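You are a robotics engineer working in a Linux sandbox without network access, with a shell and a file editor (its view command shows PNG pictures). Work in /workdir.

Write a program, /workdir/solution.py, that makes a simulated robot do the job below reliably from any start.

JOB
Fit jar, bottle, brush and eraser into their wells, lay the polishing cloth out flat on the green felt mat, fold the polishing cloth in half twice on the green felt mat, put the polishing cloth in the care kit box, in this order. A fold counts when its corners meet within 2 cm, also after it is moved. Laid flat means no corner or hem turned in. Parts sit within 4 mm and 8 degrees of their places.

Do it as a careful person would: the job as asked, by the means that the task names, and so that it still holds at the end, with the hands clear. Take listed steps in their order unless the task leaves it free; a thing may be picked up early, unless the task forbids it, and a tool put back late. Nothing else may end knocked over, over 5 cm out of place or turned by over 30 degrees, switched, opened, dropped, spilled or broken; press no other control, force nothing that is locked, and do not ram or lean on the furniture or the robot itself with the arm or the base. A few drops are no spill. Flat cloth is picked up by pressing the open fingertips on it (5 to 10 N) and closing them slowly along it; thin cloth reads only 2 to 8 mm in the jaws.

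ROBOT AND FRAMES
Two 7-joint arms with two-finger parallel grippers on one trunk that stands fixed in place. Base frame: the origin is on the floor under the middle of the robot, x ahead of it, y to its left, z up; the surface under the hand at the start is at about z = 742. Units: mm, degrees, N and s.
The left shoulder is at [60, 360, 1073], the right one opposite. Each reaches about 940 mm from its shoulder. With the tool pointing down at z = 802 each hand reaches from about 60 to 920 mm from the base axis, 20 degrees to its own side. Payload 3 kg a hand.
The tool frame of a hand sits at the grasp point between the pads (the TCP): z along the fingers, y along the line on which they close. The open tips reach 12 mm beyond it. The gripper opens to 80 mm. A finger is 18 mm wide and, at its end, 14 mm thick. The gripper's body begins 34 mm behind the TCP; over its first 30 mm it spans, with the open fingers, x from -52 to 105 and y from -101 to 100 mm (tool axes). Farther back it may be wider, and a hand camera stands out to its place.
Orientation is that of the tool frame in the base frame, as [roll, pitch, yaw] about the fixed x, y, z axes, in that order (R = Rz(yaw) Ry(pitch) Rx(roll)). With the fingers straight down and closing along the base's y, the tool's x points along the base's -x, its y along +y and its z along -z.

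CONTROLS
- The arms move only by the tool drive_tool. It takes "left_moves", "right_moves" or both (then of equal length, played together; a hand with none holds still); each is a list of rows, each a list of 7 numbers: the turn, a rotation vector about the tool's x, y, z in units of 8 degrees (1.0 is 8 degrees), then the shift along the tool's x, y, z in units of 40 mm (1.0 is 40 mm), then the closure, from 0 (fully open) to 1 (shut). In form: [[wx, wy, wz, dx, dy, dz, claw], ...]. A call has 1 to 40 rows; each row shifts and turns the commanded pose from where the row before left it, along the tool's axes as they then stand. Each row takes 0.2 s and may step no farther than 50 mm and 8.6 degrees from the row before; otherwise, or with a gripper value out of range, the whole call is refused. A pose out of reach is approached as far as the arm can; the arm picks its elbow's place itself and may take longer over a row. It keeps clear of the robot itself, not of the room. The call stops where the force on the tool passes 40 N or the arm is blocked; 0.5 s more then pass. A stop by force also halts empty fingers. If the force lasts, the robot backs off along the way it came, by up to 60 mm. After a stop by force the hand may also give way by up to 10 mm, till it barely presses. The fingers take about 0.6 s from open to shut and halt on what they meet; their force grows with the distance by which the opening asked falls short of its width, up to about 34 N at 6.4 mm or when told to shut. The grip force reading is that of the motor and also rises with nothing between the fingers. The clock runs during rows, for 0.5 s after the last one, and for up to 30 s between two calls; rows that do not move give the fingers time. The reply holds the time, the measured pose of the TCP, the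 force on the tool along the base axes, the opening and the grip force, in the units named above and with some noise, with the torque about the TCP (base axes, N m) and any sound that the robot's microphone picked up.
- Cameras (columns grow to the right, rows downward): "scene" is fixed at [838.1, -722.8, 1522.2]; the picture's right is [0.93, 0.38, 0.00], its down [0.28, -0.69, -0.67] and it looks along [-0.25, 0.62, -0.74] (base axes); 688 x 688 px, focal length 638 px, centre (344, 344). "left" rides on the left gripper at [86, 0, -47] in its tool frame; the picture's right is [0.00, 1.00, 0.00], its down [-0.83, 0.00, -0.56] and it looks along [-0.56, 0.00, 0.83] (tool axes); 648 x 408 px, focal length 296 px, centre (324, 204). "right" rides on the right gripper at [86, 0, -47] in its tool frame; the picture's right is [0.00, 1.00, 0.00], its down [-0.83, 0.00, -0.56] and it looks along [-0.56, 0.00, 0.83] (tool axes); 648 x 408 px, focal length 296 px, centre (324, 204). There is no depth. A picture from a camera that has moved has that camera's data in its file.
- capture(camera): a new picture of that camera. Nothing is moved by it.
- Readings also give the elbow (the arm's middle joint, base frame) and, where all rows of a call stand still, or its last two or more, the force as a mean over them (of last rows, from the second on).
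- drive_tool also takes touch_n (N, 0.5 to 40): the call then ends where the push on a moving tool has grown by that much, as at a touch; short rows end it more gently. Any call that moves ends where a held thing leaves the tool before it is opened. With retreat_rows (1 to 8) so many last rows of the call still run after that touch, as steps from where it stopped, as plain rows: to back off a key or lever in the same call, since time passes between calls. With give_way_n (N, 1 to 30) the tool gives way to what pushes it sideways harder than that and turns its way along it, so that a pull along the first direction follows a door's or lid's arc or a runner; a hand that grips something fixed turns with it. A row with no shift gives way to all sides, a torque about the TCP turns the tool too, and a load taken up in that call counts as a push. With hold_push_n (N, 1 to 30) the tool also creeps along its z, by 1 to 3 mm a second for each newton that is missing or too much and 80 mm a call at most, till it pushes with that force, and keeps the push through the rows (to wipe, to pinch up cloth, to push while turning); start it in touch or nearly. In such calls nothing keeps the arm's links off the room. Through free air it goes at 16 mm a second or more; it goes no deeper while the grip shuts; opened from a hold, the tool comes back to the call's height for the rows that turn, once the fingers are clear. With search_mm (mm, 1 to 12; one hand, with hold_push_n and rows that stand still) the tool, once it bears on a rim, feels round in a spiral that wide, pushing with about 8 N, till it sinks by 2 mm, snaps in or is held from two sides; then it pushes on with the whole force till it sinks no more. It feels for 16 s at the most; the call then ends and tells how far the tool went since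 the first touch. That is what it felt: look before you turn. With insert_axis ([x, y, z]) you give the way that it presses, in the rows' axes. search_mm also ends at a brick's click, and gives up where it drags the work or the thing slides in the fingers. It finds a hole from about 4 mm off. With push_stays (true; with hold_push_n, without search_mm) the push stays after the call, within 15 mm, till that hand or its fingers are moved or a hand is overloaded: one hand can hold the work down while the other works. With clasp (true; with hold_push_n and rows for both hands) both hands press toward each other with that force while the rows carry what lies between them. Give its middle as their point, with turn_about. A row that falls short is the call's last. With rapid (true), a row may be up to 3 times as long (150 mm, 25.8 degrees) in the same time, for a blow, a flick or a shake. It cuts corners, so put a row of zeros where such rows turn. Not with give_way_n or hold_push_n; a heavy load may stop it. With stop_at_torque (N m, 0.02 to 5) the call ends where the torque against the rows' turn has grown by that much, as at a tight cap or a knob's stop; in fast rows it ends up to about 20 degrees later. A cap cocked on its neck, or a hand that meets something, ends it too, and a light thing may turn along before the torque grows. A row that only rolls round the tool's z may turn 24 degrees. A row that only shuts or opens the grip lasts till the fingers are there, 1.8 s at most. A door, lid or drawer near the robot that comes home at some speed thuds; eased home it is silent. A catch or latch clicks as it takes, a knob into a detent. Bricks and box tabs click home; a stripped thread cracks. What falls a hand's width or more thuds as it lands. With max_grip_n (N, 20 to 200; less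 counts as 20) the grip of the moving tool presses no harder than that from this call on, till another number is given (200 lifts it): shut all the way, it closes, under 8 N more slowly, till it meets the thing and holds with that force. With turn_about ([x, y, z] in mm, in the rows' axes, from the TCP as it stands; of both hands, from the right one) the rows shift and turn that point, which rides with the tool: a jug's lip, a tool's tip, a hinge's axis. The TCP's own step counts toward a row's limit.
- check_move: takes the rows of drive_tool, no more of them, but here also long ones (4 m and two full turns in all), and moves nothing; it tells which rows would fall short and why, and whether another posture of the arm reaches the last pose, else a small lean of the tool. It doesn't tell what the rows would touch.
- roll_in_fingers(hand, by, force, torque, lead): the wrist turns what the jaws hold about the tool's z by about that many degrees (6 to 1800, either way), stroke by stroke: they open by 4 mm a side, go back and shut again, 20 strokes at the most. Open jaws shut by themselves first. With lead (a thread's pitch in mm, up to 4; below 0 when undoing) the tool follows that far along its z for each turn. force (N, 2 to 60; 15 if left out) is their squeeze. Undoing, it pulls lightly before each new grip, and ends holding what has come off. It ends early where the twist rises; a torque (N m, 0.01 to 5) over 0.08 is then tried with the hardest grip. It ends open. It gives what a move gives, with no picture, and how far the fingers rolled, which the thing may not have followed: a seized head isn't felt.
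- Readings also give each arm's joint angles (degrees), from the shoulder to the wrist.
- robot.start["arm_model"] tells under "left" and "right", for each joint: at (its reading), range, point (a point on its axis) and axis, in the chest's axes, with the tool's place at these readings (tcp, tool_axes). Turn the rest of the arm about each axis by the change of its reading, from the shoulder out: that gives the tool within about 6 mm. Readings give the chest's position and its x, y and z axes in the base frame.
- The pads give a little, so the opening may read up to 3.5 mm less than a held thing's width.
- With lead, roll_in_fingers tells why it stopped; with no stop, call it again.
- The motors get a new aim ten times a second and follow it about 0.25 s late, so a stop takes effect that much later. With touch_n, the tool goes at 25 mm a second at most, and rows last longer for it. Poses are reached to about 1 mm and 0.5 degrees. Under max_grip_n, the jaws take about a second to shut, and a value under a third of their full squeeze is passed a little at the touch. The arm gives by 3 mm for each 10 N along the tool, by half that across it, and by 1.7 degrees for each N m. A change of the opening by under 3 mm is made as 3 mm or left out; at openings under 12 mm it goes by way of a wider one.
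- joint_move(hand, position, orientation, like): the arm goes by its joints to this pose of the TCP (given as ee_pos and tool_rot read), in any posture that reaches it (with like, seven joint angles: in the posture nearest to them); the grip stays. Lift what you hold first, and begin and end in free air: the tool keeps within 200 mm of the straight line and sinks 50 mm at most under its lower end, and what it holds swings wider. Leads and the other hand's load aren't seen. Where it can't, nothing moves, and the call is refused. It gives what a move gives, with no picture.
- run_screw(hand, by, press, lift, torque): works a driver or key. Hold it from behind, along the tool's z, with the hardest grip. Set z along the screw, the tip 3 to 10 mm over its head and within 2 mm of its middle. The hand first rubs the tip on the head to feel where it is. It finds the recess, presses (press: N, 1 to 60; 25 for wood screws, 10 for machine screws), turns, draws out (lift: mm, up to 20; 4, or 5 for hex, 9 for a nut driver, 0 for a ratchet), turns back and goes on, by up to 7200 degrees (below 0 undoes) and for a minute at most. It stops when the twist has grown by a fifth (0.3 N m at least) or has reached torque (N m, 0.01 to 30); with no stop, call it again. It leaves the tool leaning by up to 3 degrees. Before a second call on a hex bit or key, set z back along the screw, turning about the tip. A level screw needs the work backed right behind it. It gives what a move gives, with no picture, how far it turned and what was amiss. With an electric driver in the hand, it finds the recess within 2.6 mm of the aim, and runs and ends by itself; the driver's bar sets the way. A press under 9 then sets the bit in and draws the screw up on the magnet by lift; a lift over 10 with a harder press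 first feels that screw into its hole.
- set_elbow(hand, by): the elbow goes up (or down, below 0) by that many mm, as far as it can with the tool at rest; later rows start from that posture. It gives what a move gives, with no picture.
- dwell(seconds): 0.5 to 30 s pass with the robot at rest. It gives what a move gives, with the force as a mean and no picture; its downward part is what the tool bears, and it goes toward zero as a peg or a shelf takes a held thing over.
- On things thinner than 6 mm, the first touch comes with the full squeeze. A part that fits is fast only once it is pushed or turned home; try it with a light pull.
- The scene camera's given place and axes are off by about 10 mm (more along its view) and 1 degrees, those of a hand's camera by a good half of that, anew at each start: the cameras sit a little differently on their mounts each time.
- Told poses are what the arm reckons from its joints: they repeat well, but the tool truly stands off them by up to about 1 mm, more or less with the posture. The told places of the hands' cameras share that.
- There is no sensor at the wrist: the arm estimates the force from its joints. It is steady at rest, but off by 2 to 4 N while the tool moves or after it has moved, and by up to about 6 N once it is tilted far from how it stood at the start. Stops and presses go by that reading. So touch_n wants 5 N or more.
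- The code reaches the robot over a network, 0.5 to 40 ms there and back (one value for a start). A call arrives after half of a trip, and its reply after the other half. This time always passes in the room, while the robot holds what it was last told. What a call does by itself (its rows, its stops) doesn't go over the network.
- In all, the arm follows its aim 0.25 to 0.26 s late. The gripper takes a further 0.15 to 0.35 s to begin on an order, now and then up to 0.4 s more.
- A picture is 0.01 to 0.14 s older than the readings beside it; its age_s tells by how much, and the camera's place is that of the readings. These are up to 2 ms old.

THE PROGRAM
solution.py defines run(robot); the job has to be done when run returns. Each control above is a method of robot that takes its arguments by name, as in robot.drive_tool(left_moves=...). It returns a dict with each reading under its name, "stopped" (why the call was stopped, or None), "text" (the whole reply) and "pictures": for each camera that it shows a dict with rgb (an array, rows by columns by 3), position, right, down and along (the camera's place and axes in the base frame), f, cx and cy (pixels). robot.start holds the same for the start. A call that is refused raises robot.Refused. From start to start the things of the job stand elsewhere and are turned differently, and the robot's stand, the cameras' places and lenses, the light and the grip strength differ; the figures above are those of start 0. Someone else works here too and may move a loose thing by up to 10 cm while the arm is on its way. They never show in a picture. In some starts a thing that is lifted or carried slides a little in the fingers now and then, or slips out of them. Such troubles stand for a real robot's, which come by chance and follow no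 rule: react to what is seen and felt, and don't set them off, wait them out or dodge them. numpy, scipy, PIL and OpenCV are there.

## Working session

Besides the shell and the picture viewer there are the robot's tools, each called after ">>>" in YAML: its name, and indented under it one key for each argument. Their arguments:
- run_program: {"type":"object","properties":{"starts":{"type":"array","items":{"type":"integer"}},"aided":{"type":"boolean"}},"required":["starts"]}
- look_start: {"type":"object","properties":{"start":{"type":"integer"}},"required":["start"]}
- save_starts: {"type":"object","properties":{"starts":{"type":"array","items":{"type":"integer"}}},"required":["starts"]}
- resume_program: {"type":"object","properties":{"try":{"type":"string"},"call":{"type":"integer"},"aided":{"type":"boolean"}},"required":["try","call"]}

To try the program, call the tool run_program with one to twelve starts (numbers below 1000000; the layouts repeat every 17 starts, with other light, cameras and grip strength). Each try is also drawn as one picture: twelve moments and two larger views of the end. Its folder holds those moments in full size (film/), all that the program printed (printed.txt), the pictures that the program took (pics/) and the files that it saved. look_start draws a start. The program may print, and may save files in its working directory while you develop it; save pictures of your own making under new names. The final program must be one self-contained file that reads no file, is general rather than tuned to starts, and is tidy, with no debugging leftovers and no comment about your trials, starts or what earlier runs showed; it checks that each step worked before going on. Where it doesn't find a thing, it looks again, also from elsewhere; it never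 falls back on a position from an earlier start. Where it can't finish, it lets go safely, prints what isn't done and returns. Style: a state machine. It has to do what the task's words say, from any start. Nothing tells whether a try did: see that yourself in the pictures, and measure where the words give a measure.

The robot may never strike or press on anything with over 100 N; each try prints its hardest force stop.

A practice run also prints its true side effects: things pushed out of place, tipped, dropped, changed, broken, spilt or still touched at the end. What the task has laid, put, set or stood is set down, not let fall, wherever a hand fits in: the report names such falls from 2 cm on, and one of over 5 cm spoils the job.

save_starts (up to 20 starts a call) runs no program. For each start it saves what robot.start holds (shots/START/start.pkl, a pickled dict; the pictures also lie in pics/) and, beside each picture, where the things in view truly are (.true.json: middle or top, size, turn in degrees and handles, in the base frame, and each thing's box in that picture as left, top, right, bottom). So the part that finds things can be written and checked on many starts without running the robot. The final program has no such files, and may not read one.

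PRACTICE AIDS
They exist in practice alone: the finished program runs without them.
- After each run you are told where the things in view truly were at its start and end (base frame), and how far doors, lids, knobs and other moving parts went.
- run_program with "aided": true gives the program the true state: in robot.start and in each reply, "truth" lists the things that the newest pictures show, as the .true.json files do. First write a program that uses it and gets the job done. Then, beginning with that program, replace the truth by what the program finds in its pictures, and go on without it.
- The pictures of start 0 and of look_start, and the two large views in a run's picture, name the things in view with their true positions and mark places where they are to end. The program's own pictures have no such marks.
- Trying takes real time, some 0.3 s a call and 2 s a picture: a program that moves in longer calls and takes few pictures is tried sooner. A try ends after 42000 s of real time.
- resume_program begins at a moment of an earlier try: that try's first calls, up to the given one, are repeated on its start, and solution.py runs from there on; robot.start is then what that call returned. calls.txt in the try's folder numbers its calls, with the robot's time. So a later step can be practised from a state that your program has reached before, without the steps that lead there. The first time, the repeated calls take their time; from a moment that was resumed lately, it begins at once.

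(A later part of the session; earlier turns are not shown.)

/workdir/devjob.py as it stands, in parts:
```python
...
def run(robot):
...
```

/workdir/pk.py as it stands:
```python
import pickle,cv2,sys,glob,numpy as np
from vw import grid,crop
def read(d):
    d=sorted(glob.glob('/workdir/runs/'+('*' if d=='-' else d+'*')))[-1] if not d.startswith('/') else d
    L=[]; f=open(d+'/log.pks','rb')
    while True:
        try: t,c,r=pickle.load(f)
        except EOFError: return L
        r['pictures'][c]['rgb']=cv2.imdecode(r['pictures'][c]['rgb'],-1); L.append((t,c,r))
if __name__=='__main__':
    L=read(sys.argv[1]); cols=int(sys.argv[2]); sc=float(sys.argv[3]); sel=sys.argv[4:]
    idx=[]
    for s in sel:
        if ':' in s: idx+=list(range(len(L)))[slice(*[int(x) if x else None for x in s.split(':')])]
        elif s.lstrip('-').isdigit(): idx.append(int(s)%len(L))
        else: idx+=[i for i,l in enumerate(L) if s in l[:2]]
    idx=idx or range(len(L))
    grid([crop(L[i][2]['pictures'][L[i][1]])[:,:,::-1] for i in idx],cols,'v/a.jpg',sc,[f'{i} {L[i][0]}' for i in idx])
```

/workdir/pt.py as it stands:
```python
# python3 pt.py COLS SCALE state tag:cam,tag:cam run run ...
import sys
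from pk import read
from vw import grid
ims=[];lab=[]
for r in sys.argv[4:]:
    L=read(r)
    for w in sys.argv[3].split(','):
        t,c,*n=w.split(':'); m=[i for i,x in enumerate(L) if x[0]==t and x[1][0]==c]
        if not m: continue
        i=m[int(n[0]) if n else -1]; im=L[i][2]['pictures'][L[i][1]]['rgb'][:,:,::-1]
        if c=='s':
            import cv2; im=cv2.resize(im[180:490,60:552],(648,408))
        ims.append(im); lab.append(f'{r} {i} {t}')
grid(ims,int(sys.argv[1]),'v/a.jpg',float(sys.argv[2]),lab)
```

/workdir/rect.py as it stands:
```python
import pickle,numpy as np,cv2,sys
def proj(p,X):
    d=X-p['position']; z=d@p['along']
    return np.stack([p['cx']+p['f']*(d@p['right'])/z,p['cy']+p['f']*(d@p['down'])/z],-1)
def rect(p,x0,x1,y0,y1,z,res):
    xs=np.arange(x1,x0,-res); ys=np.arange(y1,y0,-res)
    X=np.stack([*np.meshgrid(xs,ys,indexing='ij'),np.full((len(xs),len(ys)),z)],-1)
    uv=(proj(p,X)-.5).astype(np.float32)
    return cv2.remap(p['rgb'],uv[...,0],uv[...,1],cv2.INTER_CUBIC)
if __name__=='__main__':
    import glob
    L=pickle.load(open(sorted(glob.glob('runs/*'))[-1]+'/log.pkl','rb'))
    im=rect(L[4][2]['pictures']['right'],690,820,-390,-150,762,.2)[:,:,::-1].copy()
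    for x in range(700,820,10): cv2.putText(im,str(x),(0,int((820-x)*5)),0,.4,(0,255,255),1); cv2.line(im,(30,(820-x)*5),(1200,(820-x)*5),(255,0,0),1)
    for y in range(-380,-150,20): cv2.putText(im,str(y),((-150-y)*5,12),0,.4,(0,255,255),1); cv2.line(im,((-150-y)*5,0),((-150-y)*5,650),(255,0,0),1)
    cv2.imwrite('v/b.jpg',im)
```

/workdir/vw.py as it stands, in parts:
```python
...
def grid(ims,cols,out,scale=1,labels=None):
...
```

```bash
cd /workdir && python3 fs.py 093 2>&1 | cut -c1-100; grep -A28 "== fold_twice" runs/094_start181/trace.txt | cut -c1-250
```

```text
161
162  tilt 0 right depth 35
   strip   c0 659,264 | 0,-300,2 7,-294,3 2,8,2  
   Dpress  c0 659,264 | 0,-300,2 7,-294,3 2,8,2  
      ! fold_twice n=8 {'max_grip_n': 200} stopped in row 3 (right hand): the force on the tool pass
      ! fold_twice n=7 {'max_grip_n': 200} stopped in row 4 (right hand): the force on the tool pass
      ! fold_twice n=4 {'max_grip_n': 200} stopped in row 2 (right hand): the force on the tool pass
   Dgath   c0 653,259 | 8,-265,0 12,-266,2 2,7,2  
   Dlift   c0 652,257 | -6,-291,2 2,-244,36 2,7,2  o [2.5, 2.5
   over    c0 651,261 | -98,-147,36 4,-36,10 2,7,2 M186 
   open    c0 651,261 | -97,-151,28 9,1,18 3,7,2 M188 
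   risen   c0 651,261 | -98,-149,28 10,7,4 3,7,3 M191 
   pat     c0 651,261 | -97,-150,29 10,7,8 3,7,3 M191 
   spread  c0 650,266 | -96,-152,34 9,14,3 2,8,2 M198 
   after   c0 650,266 | -97,-149,30 6,18,5 3,7,3 M197 
163  tilt 20 right depth 35
   strip   c0 658,264 | 6,-300,3 7,-297,3 4,7,2  
   Dpress  c0 658,264 | 6,-299,3 7,-296,4 4,7,2  
      ! fold_twice n=8 {'max_grip_n': 200} stopped in row 7 (right hand): the force on the tool pass
   Dgath   c0 658,259 | 1,-265,1 3,-267,23 4,7,2  
   Dlift   c0 658,259 | -1,-251,35 3,-251,57 4,7,2  o [15.0, 2.9
   over    c0 658,261 | -7,-51,17 4,-33,40 4,6,2 M59 
      ! fold_twice (row 3: the arm is stretched; short by 3.0 mm and 0.0 degrees) stops s
   open    c0 658,261 | -7,-39,25 4,-8,35 4,6,2 M51 
   risen   c0 658,261 | 5,-10,12 9,7,3 4,6,2 M19 
   pat     c0 658,261 | 5,-9,12 9,7,3 4,7,2 M18 
   spread  c0 656,286 | 4,-2,3 9,8,1 4,7,1 M12 
   after   c0 657,286 | 6,-4,11 10,6,3 4,7,2 M14 
164  tilt 0 right depth 47
   strip   c0 653,263 | 10,-299,2 12,-295,3 6,7,2  
   Dpress  c0 653,263 | 10,-299,3 12,-295,4 6,7,2  
   Dgath   c0 651,258 | 10,-262,4 12,-263,8 6,8,2  
   Dlift   c0 651,258 | 8,-245,36 10,-246,41 6,8,2  o [7.9, 13.7
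   over    c0 650,262 | 7,-38,11 9,-38,16 5,8,2 M48 
   open    c0 650,262 | 7,-1,16 9,8,15 5,8,2 M18 
   risen   c0 650,262 | 7,-2,17 9,8,15 5,8,2 M18 
   pat     c0 650,262 | 8,0,12 10,10,4 5,8,2 M14 
   spread  c0 650,284 | 8,4,3 10,9,1 5,7,1 M13 
   after   c0 651,283 | 9,1,13 11,8,4 6,8,2 M15 
165  tilt 20 right depth 47
   strip   c0 658,264 | 6,-300,2 8,-295,3 2,8,2  
   Dpress  c0 658,264 | 6,-300,3 8,-295,3 2,8,2  
      ! fold_twice n=8 {'max_grip_n': 200} stopped in row 5 (right hand): the force on the tool pass
   Dgath   c0 652,260 | 5,-267,1 14,-269,13 1,8,2  
   Dlift   c0 652,260 | -14,-255,24 14,-247,35 1,8,2  o [3.6, 5.4
   over    c0 650,266 | -10,-55,9 17,-42,17 1,8,2 M64 
   open    c0 649,269 | 6,-19,30 18,-1,24 1,9,2 M39 
   risen   c0 649,269 | 6,-17,29 19,5,18 1,9,3 M37 
   pat     c0 649,268 | 7,-23,31 20,4,18 1,9,2 M43 
   spread  c0 649,285 | 14,1,2 19,8,1 1,9,2 M20 
   after   c0 650,285 | 17,-2,10 21,7,4 2,9,3 M22 
166  tilt 0 right depth 35
   strip   c0 721,249 | -10,-301,3 -7,-294,3 4,12,1  
   Dpress  c0 721,249 | -10,-301,3 -7,-294,3 4,12,1  
   Dgath   c0 718,243 | -13,-263,1 -4,-265,19 5,11,2  
   Dlift   c0 717,242 | -24,-254,24 -4,-244,56 3,10,1  o [3.0, 2.2
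      ! fold_twice (row 10: the arm would meet the other arm; short by 12.0 mm and 0.0 de
   over    c0 718,241 | -17,-127,50 3,-118,82 3,9,1 M150 
   open    c0 718,241 | -8,-152,20 8,-127,23 3,9,1 M162 
   risen   c0 718,241 | -8,-152,20 8,-127,23 3,9,1 M162 
      ! fold_twice (row 1: the arm would meet the other arm; short by 5.0 mm and 0.0 degr
      ! fold_twice (row 1: the arm would meet the other arm; short by 10.0 mm and 0.0 deg
   pat     c0 713,245 | -7,-156,16 6,-130,23 -1,10,2 M166 
   spread  c0 704,243 | 10,-158,18 18,-132,25 -2,10,2 M169 
      ! fold_twice (row 1: the arm would meet the other arm; short by 9.0 mm and 0.0 degr
   after   c0 704,243 | 10,-158,17 19,-132,24 -2,10,2 M169 
167
168  tilt 0 right depth 47
   strip   c0 666,256 | 1,-303,2 3,-298,3 6,7,2  
   Dpress  c0 666,256 | 1,-303,2 3,-298,3 6,7,2  
      ! fold_twice n=8 {'max_grip_n': 200} stopped in row 5 (right hand): the force on the tool pass
   Dgath   c0 664,251 | 2,-268,1 4,-268,3 6,8,1  
   Dlift   c0 664,253 | 3,-250,35 3,-251,40 6,8,1  o [5.8, 3.2
   over    c0 656,263 | 16,-48,10 16,-49,14 4,8,2 M59 
   open    c0 657,266 | 9,-51,23 21,-18,22 5,7,1 M62 
   risen   c0 657,266 | 10,-36,27 21,-14,18 5,7,1 M50 
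   pat     c0 660,263 | 7,-52,10 20,-38,26 5,7,2 M59 
   spread  c0 666,264 | -17,-72,13 18,-11,1 6,7,1 M83 
   after   c0 667,264 | -16,-71,9 17,-14,7 6,6,2 M80 
169  tilt 20 right depth 47
   strip   c0 657,263 | 5,-300,3 7,-296,5 5,8,2  
   Dpress  c0 657,263 | 5,-301,3 7,-296,4 5,8,2  
   Dgath   c0 656,259 | 3,-267,6 4,-267,9 6,8,1  
   Dlift   c0 657,260 | 0,-249,36 1,-250,41 5,8,1  o [6.5, 3.5
   over    c0 659,261 | 0,-38,17 1,-36,23 6,7,2 M48 
   open    c0 660,261 | 2,-5,19 4,7,12 5,8,2 M21 
   risen   c0 660,261 | 2,-3,17 4,7,11 5,8,2 M18 
   pat     c0 660,261 | 4,-12,23 4,7,4 5,7,3 M27 
   spread  c0 656,290 | 4,3,4 4,8,3 5,7,2 M9 
   after   c0 658,289 | 5,1,9 5,8,4 6,7,2 M9 
170  tilt 0 right depth 35
   strip   c0 665,255 | 1,-303,2 2,-300,3 5,5,3  
   Dpress  c0 665,255 | 1,-303,3 2,-300,4 5,5,3  
   Dgath   c0 662,246 | -9,-254,1 8,-268,34 6,6,3  
   Dlift   c0 662,246 | -8,-243,34 2,-247,72 6,5,2  o [3.2, 2.6
   over    c0 657,264 | 1,-49,9 9,-51,45 4,6,2 M71 
   open    c0 662,266 | -8,-51,8 -3,4,37 4,5,2 M62 
   risen   c0 662,266 | -10,-51,21 -4,-8,58 4,5,2 M60 
   pat     c0 662,266 | -13,-72,5 -15,-74,6 5,6,3 M82 
   spread  c0 659,281 | 0,-36,38 -10,-38,5 3,6,2 M55 
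   after   c0 660,281 | 3,-24,32 -15,-34,10 4,5,2 M44 
171  tilt 20 right depth 35
   strip   c0 655,263 | 8,-299,2 10,-294,3 6,9,2  
   Dpress  c0 655,263 | 8,-299,3 10,-294,3 6,9,2  
   Dgath   c0 652,259 | 6,-264,1 10,-265,9 5,8,1  
   Dlift   c0 652,258 | 3,-245,35 8,-245,41 5,9,1  o [5.3, 3.4
   over    c0 653,260 | 3,-38,15 7,-35,22 6,8,2 M47 
      ! fold_twice (row 3: the arm is stretched; short by 5.0 mm and 0.0 degrees)

   open    c0 653,261 | -7,-25,36 -5,-26,39 6,8,2 M51 
   risen   c0 653,261 | -1,-7,22 7,11,4 6,8,2 M26 
      ! fold_twice (row 1: joint 4 at its end (1 is at the shoulder); short by 16.0 mm an
      ! fold_twice (row 1: joint 4 at its end (1 is at the shoulder); short by 13.0 mm an
      ! fold_twice (row 1: joint 4 at its end (1 is at the shoulder); short by 3.0 mm and
   pat     c0 653,261 | -1,-7,22 7,11,4 6,8,2 M26 
      ! fold_twice (row 1: joint 4 at its end (1 is at the shoulder); short by 33.0 mm an
      ! fold_twice (row 1: joint 4 at its end (1 is at the shoulder); short by 32.0 mm an
172  tilt 0 right depth 47
   strip   c0 657,264 | 5,-299,3 8,-294,3 2,9,2  
   Dpress  c0 657,264 | 5,-299,3 8,-294,4 2,9,2  
   Dgath   c0 655,260 | 5,-266,2 7,-267,6 2,9,2  
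   Dlift   c0 655,260 | 3,-247,33 6,-248,39 2,9,1  o [5.8, 3.9
   over    c0 664,267 | -5,-44,9 -2,-44,14 4,7,2 M52 
   open    c0 666,270 | -12,-17,23 -2,-1,18 4,7,2 M35 
   risen   c0 666,270 | -11,-6,14 -2,1,15 4,7,2 M23 
   pat     c0 666,270 | -8,-5,11 -1,4,5 4,7,2 M19 
   spread  c0 657,305 | -8,-2,9 -1,5,7 1,8,3 M14 
   after   c0 657,304 | -1,-5,9 -1,5,4 2,8,2 M15 
== fold_twice  (after call 201)
   @@ reach [49, 131]
#202 t=270.1 real 1 n=1   | l [572.9, 111.4, 1030.0] [179.8, -20.2, 167.0] F[1.6, 1.0, 2.0] o79.9 g0 | r [430.1, -438.7, 1002.1] [-179.8, -0.2, 179.9] F[0.1, 0.1, 0.3] o79.9 g0
#203 t=275.2 real 5 n=23   | l [644.7, -16.9, 889.8] [-176.6, 11.1, -0.4] F[0.6, 1.3, 1.0] o57.4 g0 | r [448.9, -20.4, 889.1] [176.5, 20.1, 179.9] F[-0.2, -1.2, 0.1] o57.1 g0
#204 pic 48 left fold_twice
     truth care kit box [615, -270, 746]
     truth care kit box [654, -270, 755]
#205 pic 49 right fold_twice
     truth care kit box [615, -270, 746]
     truth care kit box [654, -270, 755]
#206 t=277.1 real 2 n=6   | l [644.7, -17.3, 786.7] [-176.5, 11.1, -0.3] F[1.7, 0.6, 1.9] o57.4 g0 | r [529.0, -20.8, 787.1] [176.5, 20.0, 179.9] F[0.1, 0.4, -0.3] o57.1 g0
#207 t=278.0 real 2 n=2   | l [644.2, -17.3, 760.4] [-176.6, 11.1, -0.3] F[2.3, 0.0, 2.1] o57.4 g0 | r [528.8, -20.2, 761.2] [176.5, 20.0, 179.9] F[-0.5, 0.8, -0.6] o57.1 g0
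#208 t=279.5 real 6 n=5   | l [644.4, -17.1, 757.2] [-177.5, 10.9, -0.8] F[-4.3, 5.9, 15.1] o56.6 g0 | r [528.9, -20.2, 758.3] [177.1, 20.1, -180.0] F[-1.2, -0.7, 8.4] o57.3 g1
#209 t=282.3 real 14 n=8 {'max_grip_n': 200} stopped in row 8 (right hand): the held thing left the tool; the commanded pose is now the measured one | l [645.6, 0.6, 757.6] [-176.6, 10.5, -0.6] F[0.7, 0.8, 1.6] o16.1 g6 | r [529.3, 1.1, 757.9] [176.3
#210 t=283.2 real 4 n=2   | l [646.0, 1.6, 757.2] [-176.8, 10.7, -0.2] F[-1.6, -3.2, 13.0] o16.0 g6 | r [529.2, 1.1, 757.7] [176.2, 20.2, 179.8] F[-0.6, -1.8, 7.0] o14.8 g0
#211 pic 50 left Dgath
     truth polishing cloth [[653, 262, 743], [654, -5, 743], [657, -6, 769], [659, 271, 743]] 0.47 775.0
     truth care kit box [615, -270, 746]
     truth care kit box [654, -270, 755]
#212 pic 51 right Dgath
     truth care kit box [615, -270, 746]
     truth care kit box [654, -270, 755]
   @ Dgath [[653, 262, 743], [654, -5, 743], [657, -6, 769], [659, 271, 743]] 775.0 o [16.0, 14.8] [646, 2, 757]
#213 t=284.4 real 6 n=3   | l [646.1, 6.0, 757.7] [-176.6, 11.0, -0.1] F[0.8, -0.2, 2.9] o16.1 g7 | r [529.7, 2.2, 757.8] [176.3, 20.0, 179.8] F[0.2, -1.6, 0.2] o14.8 g0
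#214 t=286.4 real 12 n=1 {'max_grip_n': 20}  | l [645.4, 6.3, 757.5] [-176.6, 10.9, 0.0] F[0.1, 0.0, 3.9] o14.6 g19 | r [529.7, 2.6, 758.3] [176.7, 20.0, 179.9] F[0.0, -0.9, 2.0] o3.2 g21
#215 t=287.1 real 5 n=1 {'max_grip_n': 20}  | l [645.4, 6.3, 757.5] [-176.6, 10.9, 0.0] F[0.0, 0.0, 3.9] o14.6 g19 | r [529.7, 2.6, 758.3] [176.7, 20.0, 179.9] F[0.1, -0.9, 1.9] o3.2 g22
#216 t=287.9 real 5 n=1 {'max_grip_n': 20}  | l [645.4, 6.3, 757.5] [-176.6, 10.9, 0.0] F[0.1, 0.1, 3.8] o14.6 g19 | r [529.7, 2.6, 758.3] [176.7, 20.0, 179.9] F[0.1, -0.9, 1.9] o3.2 g21
#217 t=288.6 real 5 n=1 {'max_grip_n': 20}  | l [645.4, 6.3, 757.5] [-176.6, 10.9, 0.0] F[0.2, 0.0, 3.8] o14.6 g19 | r [529.7, 2.6, 758.3] [176.7, 20.0, 179.9] F[0.1, -0.9, 1.9] o3.2 g21
#218 t=289.7 real 8 n=3   | l [645.6, 16.4, 791.4] [179.8, 11.2, -0.3] F[2.5, -0.3, 0.4] o14.6 g19 | r [529.8, 12.0, 791.3] [-179.9, 20.0, 179.8] F[0.7, 0.7, -0.6] o3.2 g21
```

```bash
cd /workdir && cat zz.py; python3 - <<'EOF'
import subprocess
a=[f'094_start{s}:Dgath:l:0' for s in (173,175,177,183,174,181,180,182)]+[f'094_start{s}:Dlift:l:0' for s in (173,175,177,183,174,181,180,182)]
subprocess.run(['python3','zz.py','4']+a)
EOF
for s in 173 175 176 177 179 183 184 174 181 180 182; do grep -h "@ Dgath" runs/094_start$s/trace.txt | cut -c1-130; done
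```

```text
# python3 zz.py COLS run:tag:cam:n ...   crops round the fingertips
import sys,cv2
from pk import read
from vw import grid
ims=[];lab=[];C={}
for w in sys.argv[2:]:
    r,t,c,n=w.split(':'); L=C.setdefault(r,None) or read(r); C[r]=L
    m=[i for i,x in enumerate(L) if x[0]==t and x[1][0]==c]; i=m[int(n)]
    im=L[i][2]['pictures'][L[i][1]]['rgb'][:,:,::-1][170:408,174:474]
    ims.append(cv2.resize(im,None,fx=1.7,fy=1.7,interpolation=cv2.INTER_CUBIC)); lab.append(f'{r[-3:]} {t} {c} {n}')
grid(ims,int(sys.argv[1]),'v/a.jpg',1,lab)
   @ Dgath [[651, 264, 743], [657, -4, 745], [656, -4, 750], [657, 271, 744]] 763.0 o [15.6, 16.0] [646, 3, 758]
   @ Dgath [[650, 268, 743], [657, -1, 746], [658, -1, 748], [657, 274, 745]] 769.0 o [15.2, 15.8] [646, 4, 757]
   @ Dgath [[649, 267, 743], [651, -1, 743], [659, -2, 746], [654, 272, 745]] 772.0 o [14.7, 15.2] [647, 5, 757]
   @ Dgath [[654, 262, 743], [656, -4, 747], [658, -5, 749], [657, 271, 743]] 766.0 o [15.5, 16.4] [648, 1, 757]
   @ Dgath [[656, 265, 743], [656, -2, 745], [658, -2, 748], [659, 270, 744]] 764.0 o [14.7, 15.7] [646, 4, 757]
   @ Dgath [[701, 264, 743], [706, -2, 744], [704, -2, 750], [705, 272, 744]] 772.0 o [17.0, 14.7] [699, 4, 757]
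   @ Dgath [[658, 265, 743], [654, 0, 745], [657, -1, 748], [657, 272, 745]] 773.0 o [14.3, 15.3] [648, 5, 757]
   @ Dgath [[651, 262, 743], [655, -4, 743], [659, -5, 760], [653, 273, 743]] 777.0 o [16.6, 15.4] [646, 2, 758]
   @ Dgath [[653, 262, 743], [654, -5, 743], [657, -6, 769], [659, 271, 743]] 775.0 o [16.0, 14.8] [646, 2, 757]
   @ Dgath [[654, 264, 743], [645, -7, 742], [652, -6, 761], [652, 274, 743]] 762.0 o [16.3, 15.0] [646, 1, 757]
   @ Dgath [[649, 264, 743], [646, -6, 743], [657, -4, 763], [651, 273, 743]] 776.0 o [16.1, 14.6] [647, 5, 757]
```

View /workdir/v/a.jpg

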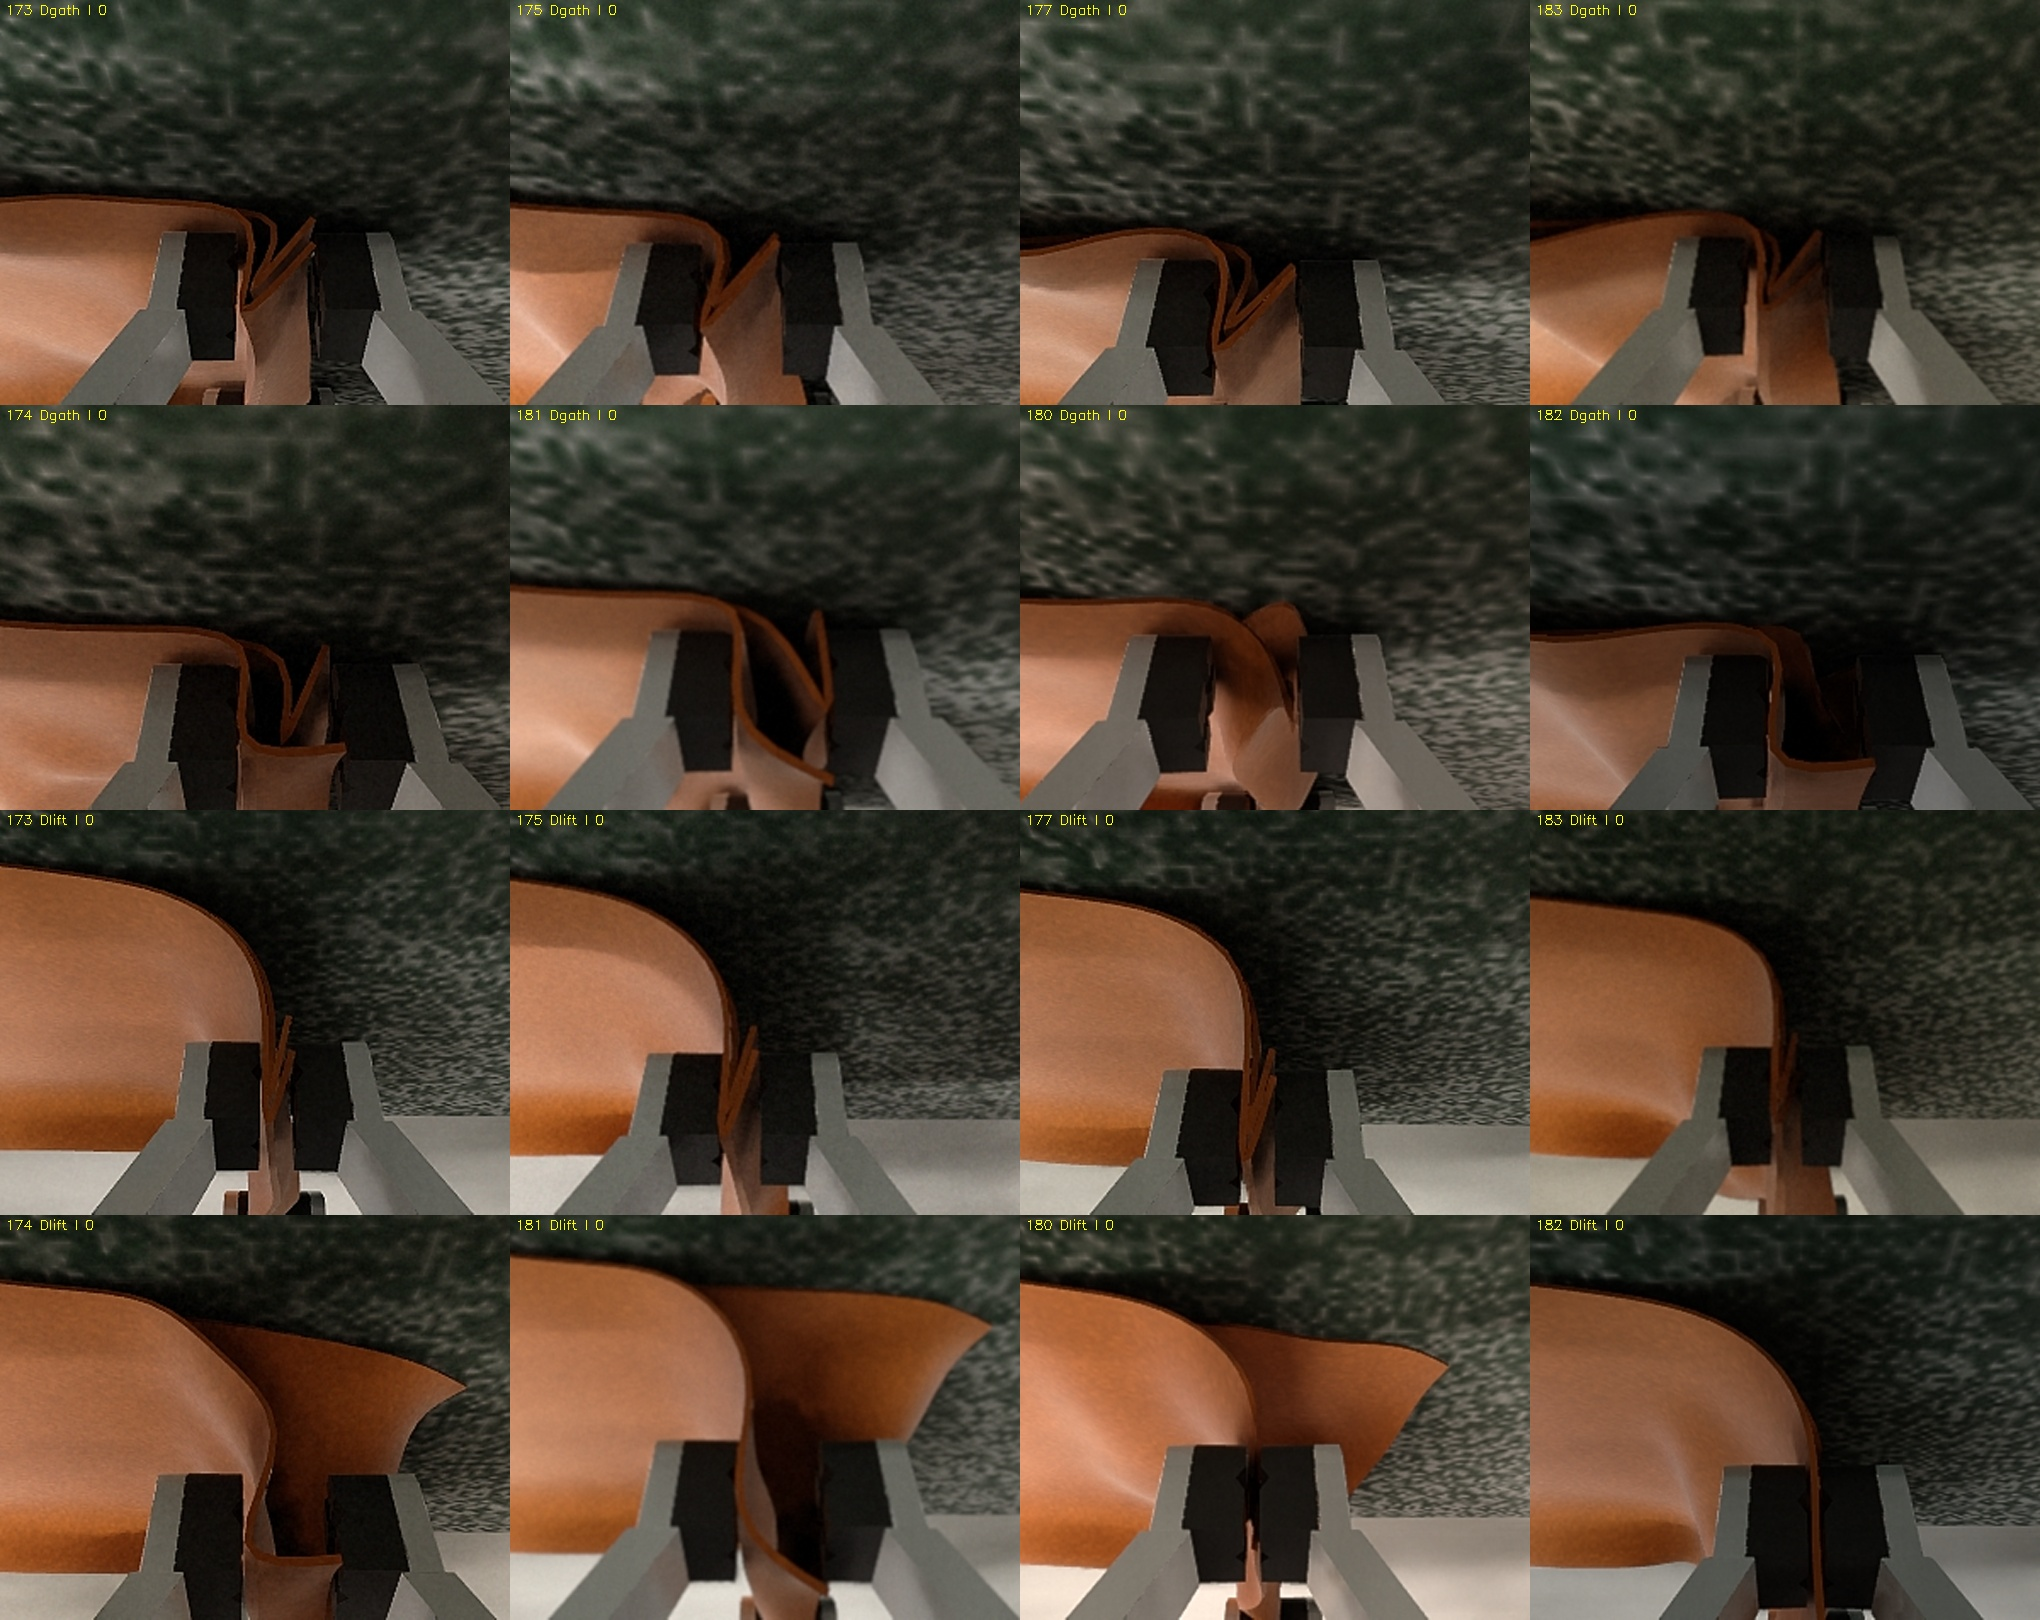

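```bash
cd /workdir && python3 fs.py 094 Dgath,take_ 2>&1 | cut -c1-100 | grep -A9 -E "^(173|175|176|177|179|182|183|184)" | grep -v "^--"; python3 pt.py 4 0.75 over:l,open:l,risen:l,after:l 094_start175 094_start179 094_start183 094_start184
```

```text
173  top 845 right force 8
   strip   c0 649,267 | 9,-299,2 9,-294,3 6,8,1  
   Dlift   c0 651,264 | 5,-248,35 4,-248,41 6,8,1  o [6.5, 6.1
   over    c0 651,264 | 4,-37,9 3,-38,14 6,8,1 M47 
   open    c0 651,266 | 2,2,13 2,7,11 6,8,2 M13 
   risen   c0 651,266 | 2,2,13 2,8,4 6,8,2 M13 
   after   c0 646,297 | 0,2,12 1,7,4 4,8,2 M12 
   check   c0 545,-240 | 26,16,13 0,-12,9 -5,-11,7 M41 
174  top 862 right force 10
   strip   c0 653,267 | 4,-300,2 7,-292,3 2,11,2  
175  top 845 right force 10
   strip   c0 651,269 | 6,-301,2 7,-299,3 8,6,3  
      ! fold_twice (row 5: the arm would meet the other arm; short by 15.0 mm and 0.0 deg
      ! fold_twice (row 2: the arm would meet the other arm; short by 12.0 mm and 0.0 deg
   Dlift   c0 650,268 | 5,-250,34 8,-251,40 7,6,3  o [7.0, 3.5
   over    c0 647,269 | 9,-41,10 12,-42,15 6,7,2 M51 
   open    c0 647,269 | -1,-15,25 9,6,14 6,7,3 M31 
   risen   c0 647,269 | -1,-12,24 9,9,4 6,7,3 M30 
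   after   c0 650,290 | 0,0,9 10,8,4 6,6,3 M13 
   check   c0 540,-211 | 16,-2,13 6,-2,8 4,-4,7 M18 
176  top 862 right force 8
   strip   c0 651,270 | 7,-301,2 9,-298,3 5,5,2  
   Dlift   c0 650,268 | -1,-250,35 7,-252,39 5,5,2  o [5.1, 3.5
   over    c0 647,266 | 3,-38,12 11,-39,15 5,1,8 M42 
   open    c0 647,267 | 0,-14,25 13,4,21 5,4,2 M29 
   risen   c0 647,267 | 1,-6,20 13,12,4 5,4,3 M26 
   after   c0 644,281 | 4,3,13 13,12,4 6,4,3 M17 
   check   c0 541,-313 | 2,-2,16 -7,-1,8 2,-7,7 M12 
177  top 845 right force 8
   strip   c0 653,265 | 4,-300,2 6,-293,3 1,10,1  
   Dlift   c0 654,262 | 1,-247,35 3,-247,41 3,9,1  o [6.2, 13.9
   over    c0 654,262 | 1,-33,10 2,-33,15 3,9,2 M43 
   open    c0 654,263 | -1,6,16 2,13,13 3,10,2 M17 
   risen   c0 654,263 | 0,7,13 2,14,4 3,10,2 M14 
   after   c0 655,284 | 1,8,14 3,13,4 2,9,2 M15 
   check   c0 535,-303 | -1,-6,15 -6,-6,8 -2,-6,7 M11 
178
179  top 845 right force 10
   strip   c0 653,269 | 4,-299,2 6,-297,3 3,5,2  
   Dlift   c0 656,265 | 0,-246,34 1,-247,39 3,5,2  o [6.1, 2.6
   over    c0 656,266 | 1,-38,10 2,-39,14 3,5,2 M45 
   open    c0 655,268 | -4,-22,27 2,6,13 3,5,2 M37 
   risen   c0 655,268 | -5,-2,16 2,5,14 3,5,2 M17 
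   after   c0 657,286 | -1,1,11 2,8,4 3,5,3 M10 
   check   c0 530,-357 | 8,-7,14 0,-7,8 0,-5,7 M13 
180  top 862 right force 8
   strip   c0 657,267 | -5,-301,3 5,-293,3 -3,10,2  
182  top 862 right force 10
   strip   c0 653,267 | 4,-299,2 6,-293,3 1,10,2  
   Dlift   c0 649,264 | -12,-262,30 5,-247,69 2,9,1  o [2.7, 3.4
   over    c0 648,265 | -11,-52,7 6,-36,44 1,8,2 M61 
   open    c0 647,266 | -5,-35,41 -7,19,36 2,8,2 M58 
   risen   c0 647,266 | -5,16,24 5,41,1 2,7,2 M41 
   after   c0 649,285 | 0,35,17 10,40,1 1,7,2 M41 
   check   c0 560,-289 | -31,-7,21 -39,-2,5 -2,-9,6 M39 
183  top 845 right force 10
   strip   c0 701,267 | 8,-299,3 10,-295,3 3,8,2  
   Dlift   c0 701,264 | 2,-248,34 -1,-248,41 4,7,1  o [6.1, 3.5
   over    c0 703,262 | 0,-35,14 -2,-35,21 4,6,2 M45 
   open    c0 703,263 | -8,-25,26 8,9,22 4,5,3 M39 
   risen   c0 703,263 | -11,12,14 6,25,1 4,5,2 M25 
   after   c0 701,282 | -6,16,10 6,26,1 5,6,2 M26 
   check   c0 603,-246 | -11,-10,14 -22,-6,5 2,-6,7 M24 
184  top 862 right force 8
   strip   c0 655,268 | 2,-300,2 5,-295,3 -1,7,3  
   Dlift   c0 658,265 | -6,-247,35 -2,-248,41 -1,7,2  o [5.8, 3.4
   over    c0 656,269 | -4,-40,9 0,-41,15 -2,6,2 M48 
   open    c0 655,270 | -5,-42,15 2,-42,26 -1,6,2 M53 
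   risen   c0 655,270 | -8,19,10 -1,36,1 -1,6,2 M36 
   after   c0 657,281 | -7,30,5 2,36,1 -1,5,2 M36 
   check   c0 568,-336 | -31,-15,7 -35,-8,5 -3,-8,7 M35 
```

View /workdir/v/a.jpg

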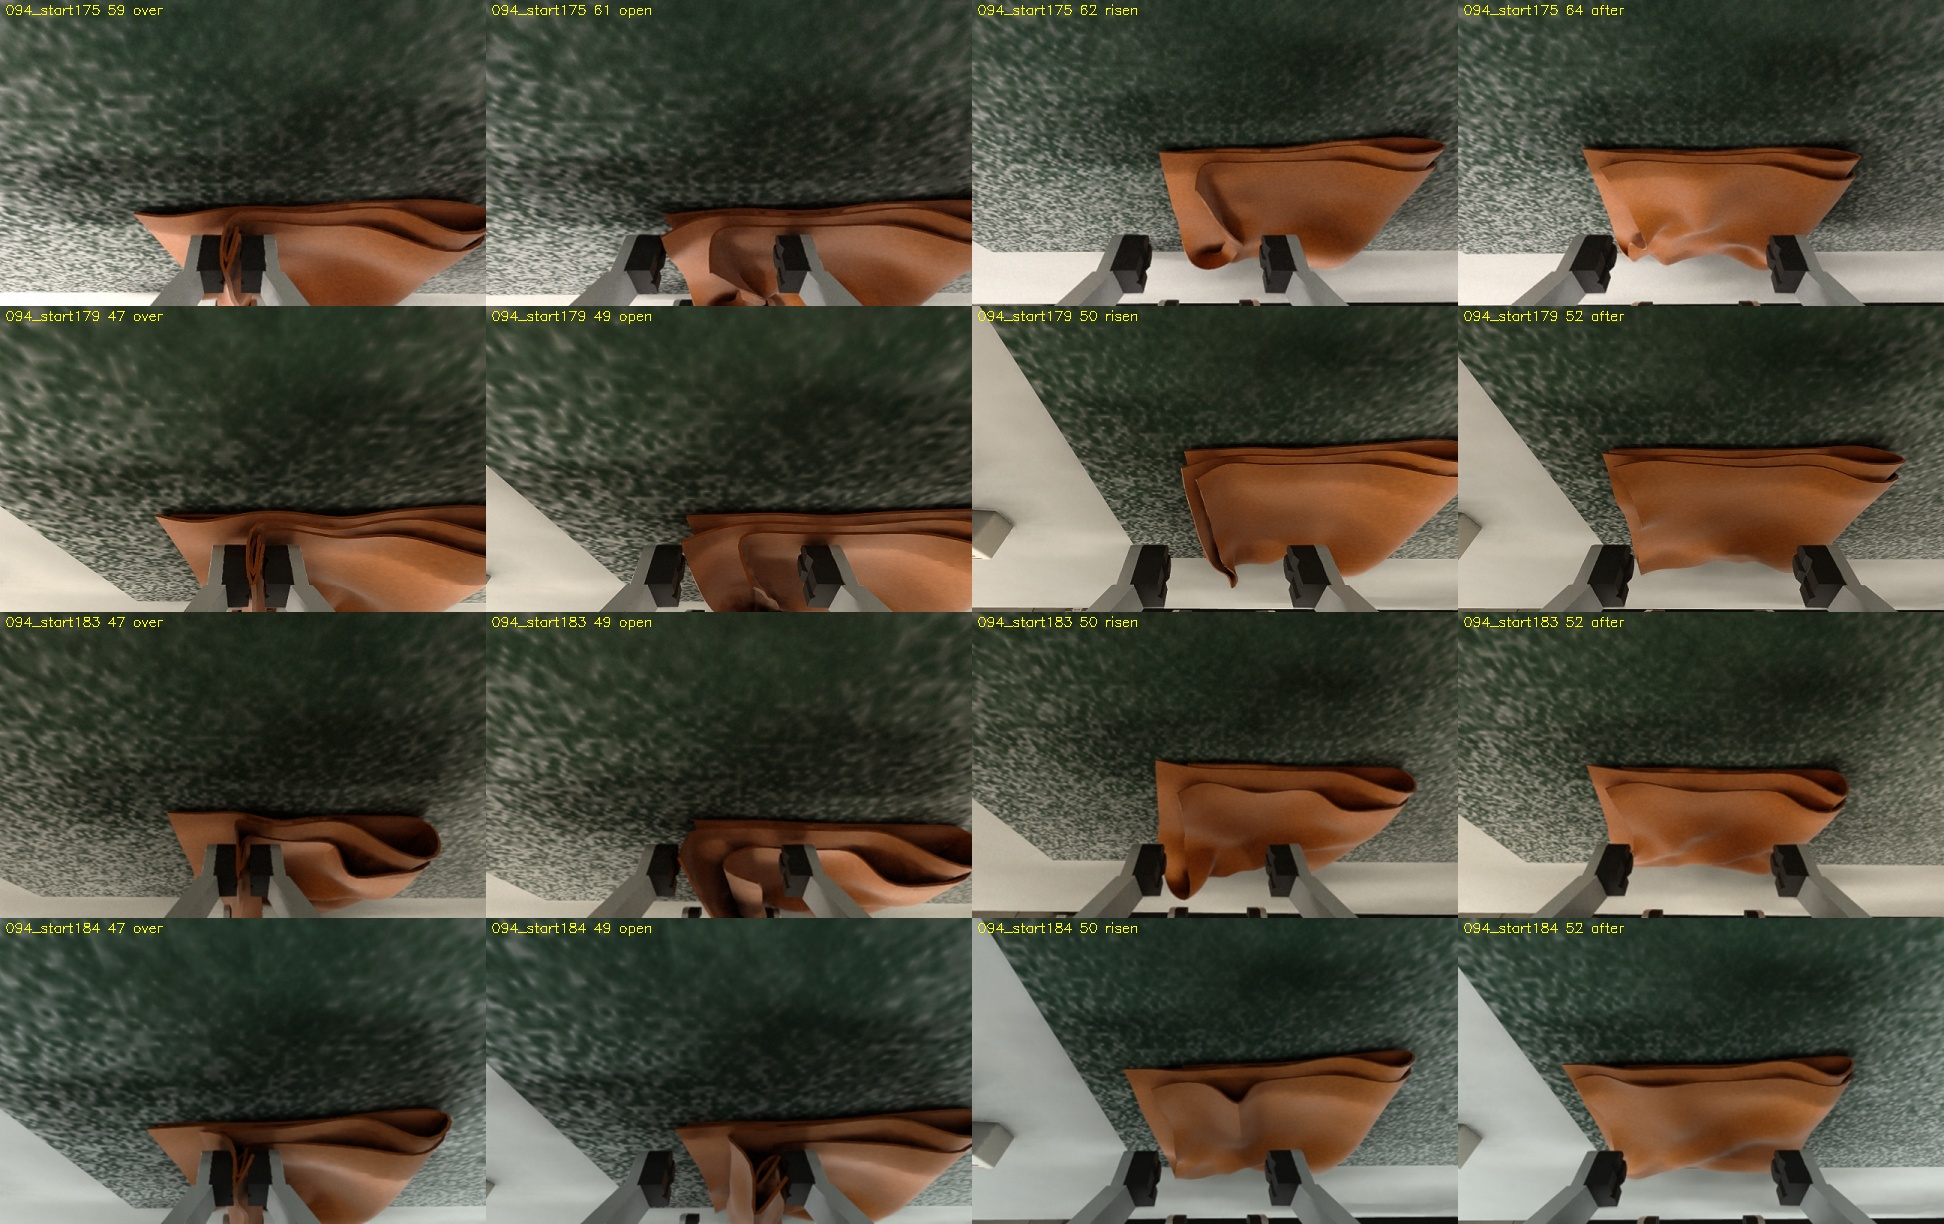

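```bash
cd /workdir && for s in 221 225 229 223 227; do echo == $s; awk '/== hang_out/{on=1} on&&/cloth share|@ hung|^== /{print}' runs/099_start$s/trace.txt | cut -c1-170 | head -9; done; python3 - <<'EOF'
from pk import read
from vw import grid
ims=[];lab=[]
for s in (221,225,229,223,227):
    L=read(f'099_start{s}'); i=[k for k,x in enumerate(L) if x[0]=='hungup'][0]
    for k in (i,i+1,i+2,i+3):
        im=L[k][2]['pictures'][L[k][1]]['rgb'][:,:,::-1]
        if L[k][1]=='scene':
            import cv2; im=cv2.resize(im[130:440,60:552],(648,408))
        ims.append(im); lab.append(f'{s} {L[k][0]}')
grid(ims,4,'v/a.jpg',0.7,lab)
EOF
```

```text
== 221
== hang_out  (after call 171)
   @ hungup [[775, 172, 988], [797, -99, 989], [801, -109, 813], [795, 172, 802]] 1048.0 o [2.2] [790, 119, 1045]
   @ hungdown [[564, 184, 747], [587, -93, 743], [756, -126, 743], [767, 179, 743]] 779.0 o [2.2] [561, 119, 774]
== study_cloth  (after call 194)
   > cloth share 0.765 yaw 0.2 [661.  29.] [[518, 175], [560, -105], [774, -127], [767, 180]] [283, 215, 307, 249, 396, 352] TRUE ([264, 181, 306, 231, 388, 306], (0.76, 
== smooth_cloth  (after call 199)
== study_cloth  (after call 209)
   > cloth share 0.860 yaw 4.9 [662. 254.] [[511, 406], [547, 105], [793, 107], [778, 414]] [303, 246, 307, 267, 411, 386] TRUE ([299, 192, 307, 249, 402, 343], (0.86, 76
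== smooth_cloth  (after call 212)
== 225
== hang_out  (after call 210)
   @ hungup [[774, 147, 994], [783, -147, 1009], [811, -118, 784], [780, 138, 803]] 1050.0 o [2.2] [791, 91, 1045]
   @ hungdown [[546, 152, 743], [553, -151, 743], [792, -126, 743], [776, 149, 743]] 780.0 o [2.2] [562, 90, 774]
== study_cloth  (after call 233)
   > cloth share 0.869 yaw -1.0 [654.   2.] [[520, 148], [512, -148], [794, -128], [780, 148]] [296, 283, 276, 260, 389, 399] TRUE ([300, 284, 277, 242, 378, 401], (0.84,
== smooth_cloth  (after call 238)
== study_cloth  (after call 248)
   > cloth share 0.953 yaw 0.0 [662. 141.] [[528, 293], [494, 2], [798, -7], [799, 302]] [293, 304, 309, 271, 404, 428] TRUE ([299, 305, 307, 250, 393, 426], (0.93, 762.0
== smooth_cloth  (after call 251)
== 229
== hang_out  (after call 169)
   @ hungup [[830, 177, 1008], [841, -121, 1009], [852, -105, 781], [826, 169, 783]] 1049.0 o [2.3] [840, 119, 1045]
   @ hungdown [[590, 181, 745], [606, -122, 743], [826, -122, 743], [825, 185, 743]] 779.0 o [2.3] [608, 119, 775]
== study_cloth  (after call 192)
   > cloth share 0.888 yaw 0.2 [703.  33.] [[552, 175], [590, -124], [827, -121], [826, 184]] [301, 237, 305, 274, 404, 388] TRUE ([302, 236, 307, 272, 405, 388], (0.88, 
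== smooth_cloth  (after call 197)
== study_cloth  (after call 207)
   > cloth share 0.971 yaw -6.6 [706. 246.] [[566, 409], [560, 102], [818, 73], [868, 379]] [307, 260, 310, 303, 420, 414] TRUE ([307, 256, 308, 299, 417, 410], (0.94, 76
== smooth_cloth  (after call 210)
== 223
== hang_out  (after call 177)
   @ hungup [[550, 152, 1021], [551, -1, 822], [555, -106, 1042], [562, 145, 1042]] 1060.0 o [3.0] [539, 90, 1044]
   @ hungdown [[792, 150, 760], [652, -16, 776], [785, -108, 775], [796, 142, 780]] 793.0 o [3.0] [770, 90, 774]
== study_cloth  (after call 201)
   > cloth share 0.440 yaw -1.0 [730.  -3.] [[694, 142], [653, -135], [794, -144], [800, 162]] [280, 141, 306, 108, 303, 331] TRUE ([217, 193, 302, 2, 301, 219], (0.44, 7
== smooth_cloth  (after call 206)
== study_cloth  (after call 216)
   > cloth share 0.475 yaw 21.9 [624. 227.] [[470, 229], [520, 106], [798, 222], [741, 327]] [133, 301, 119, 288, 328, 313] TRUE ([226, 198, 298, 19, 297, 216], (0.48, 76
== smooth_cloth  (after call 222)
== 227
== hang_out  (after call 225)
== study_cloth  (after call 242)
   > cloth share 0.475 yaw 2.3 [607.  -1.] [[528, 149], [548, -167], [683, -149], [674, 151]] [317, 136, 300, 146, 336, 342] TRUE ([302, 25, 287, 5, 287, 302], (0.47, 764
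== smooth_cloth  (after call 247)
== study_cloth  (after call 257)
   > cloth share 0.469 yaw -6.7 [641. 144.] [[588, 304], [553, -8], [686, -18], [730, 286]] [314, 133, 307, 143, 337, 343] TRUE ([308, 27, 293, 8, 292, 309], (0.48, 765.0
== smooth_cloth  (after call 260)
== study_cloth  (after call 270)
   > cloth share 0.480 yaw -3.0 [658. -57.] [[595, 102], [579, -214], [719, -214], [739, 92]] [316, 140, 307, 144, 339, 345] TRUE ([307, 22, 296, 6, 295, 308], (0.48, 764Traceback (most recent call last):
  File "<stdin>", line 5, in <module>
IndexError: list index out of range
```

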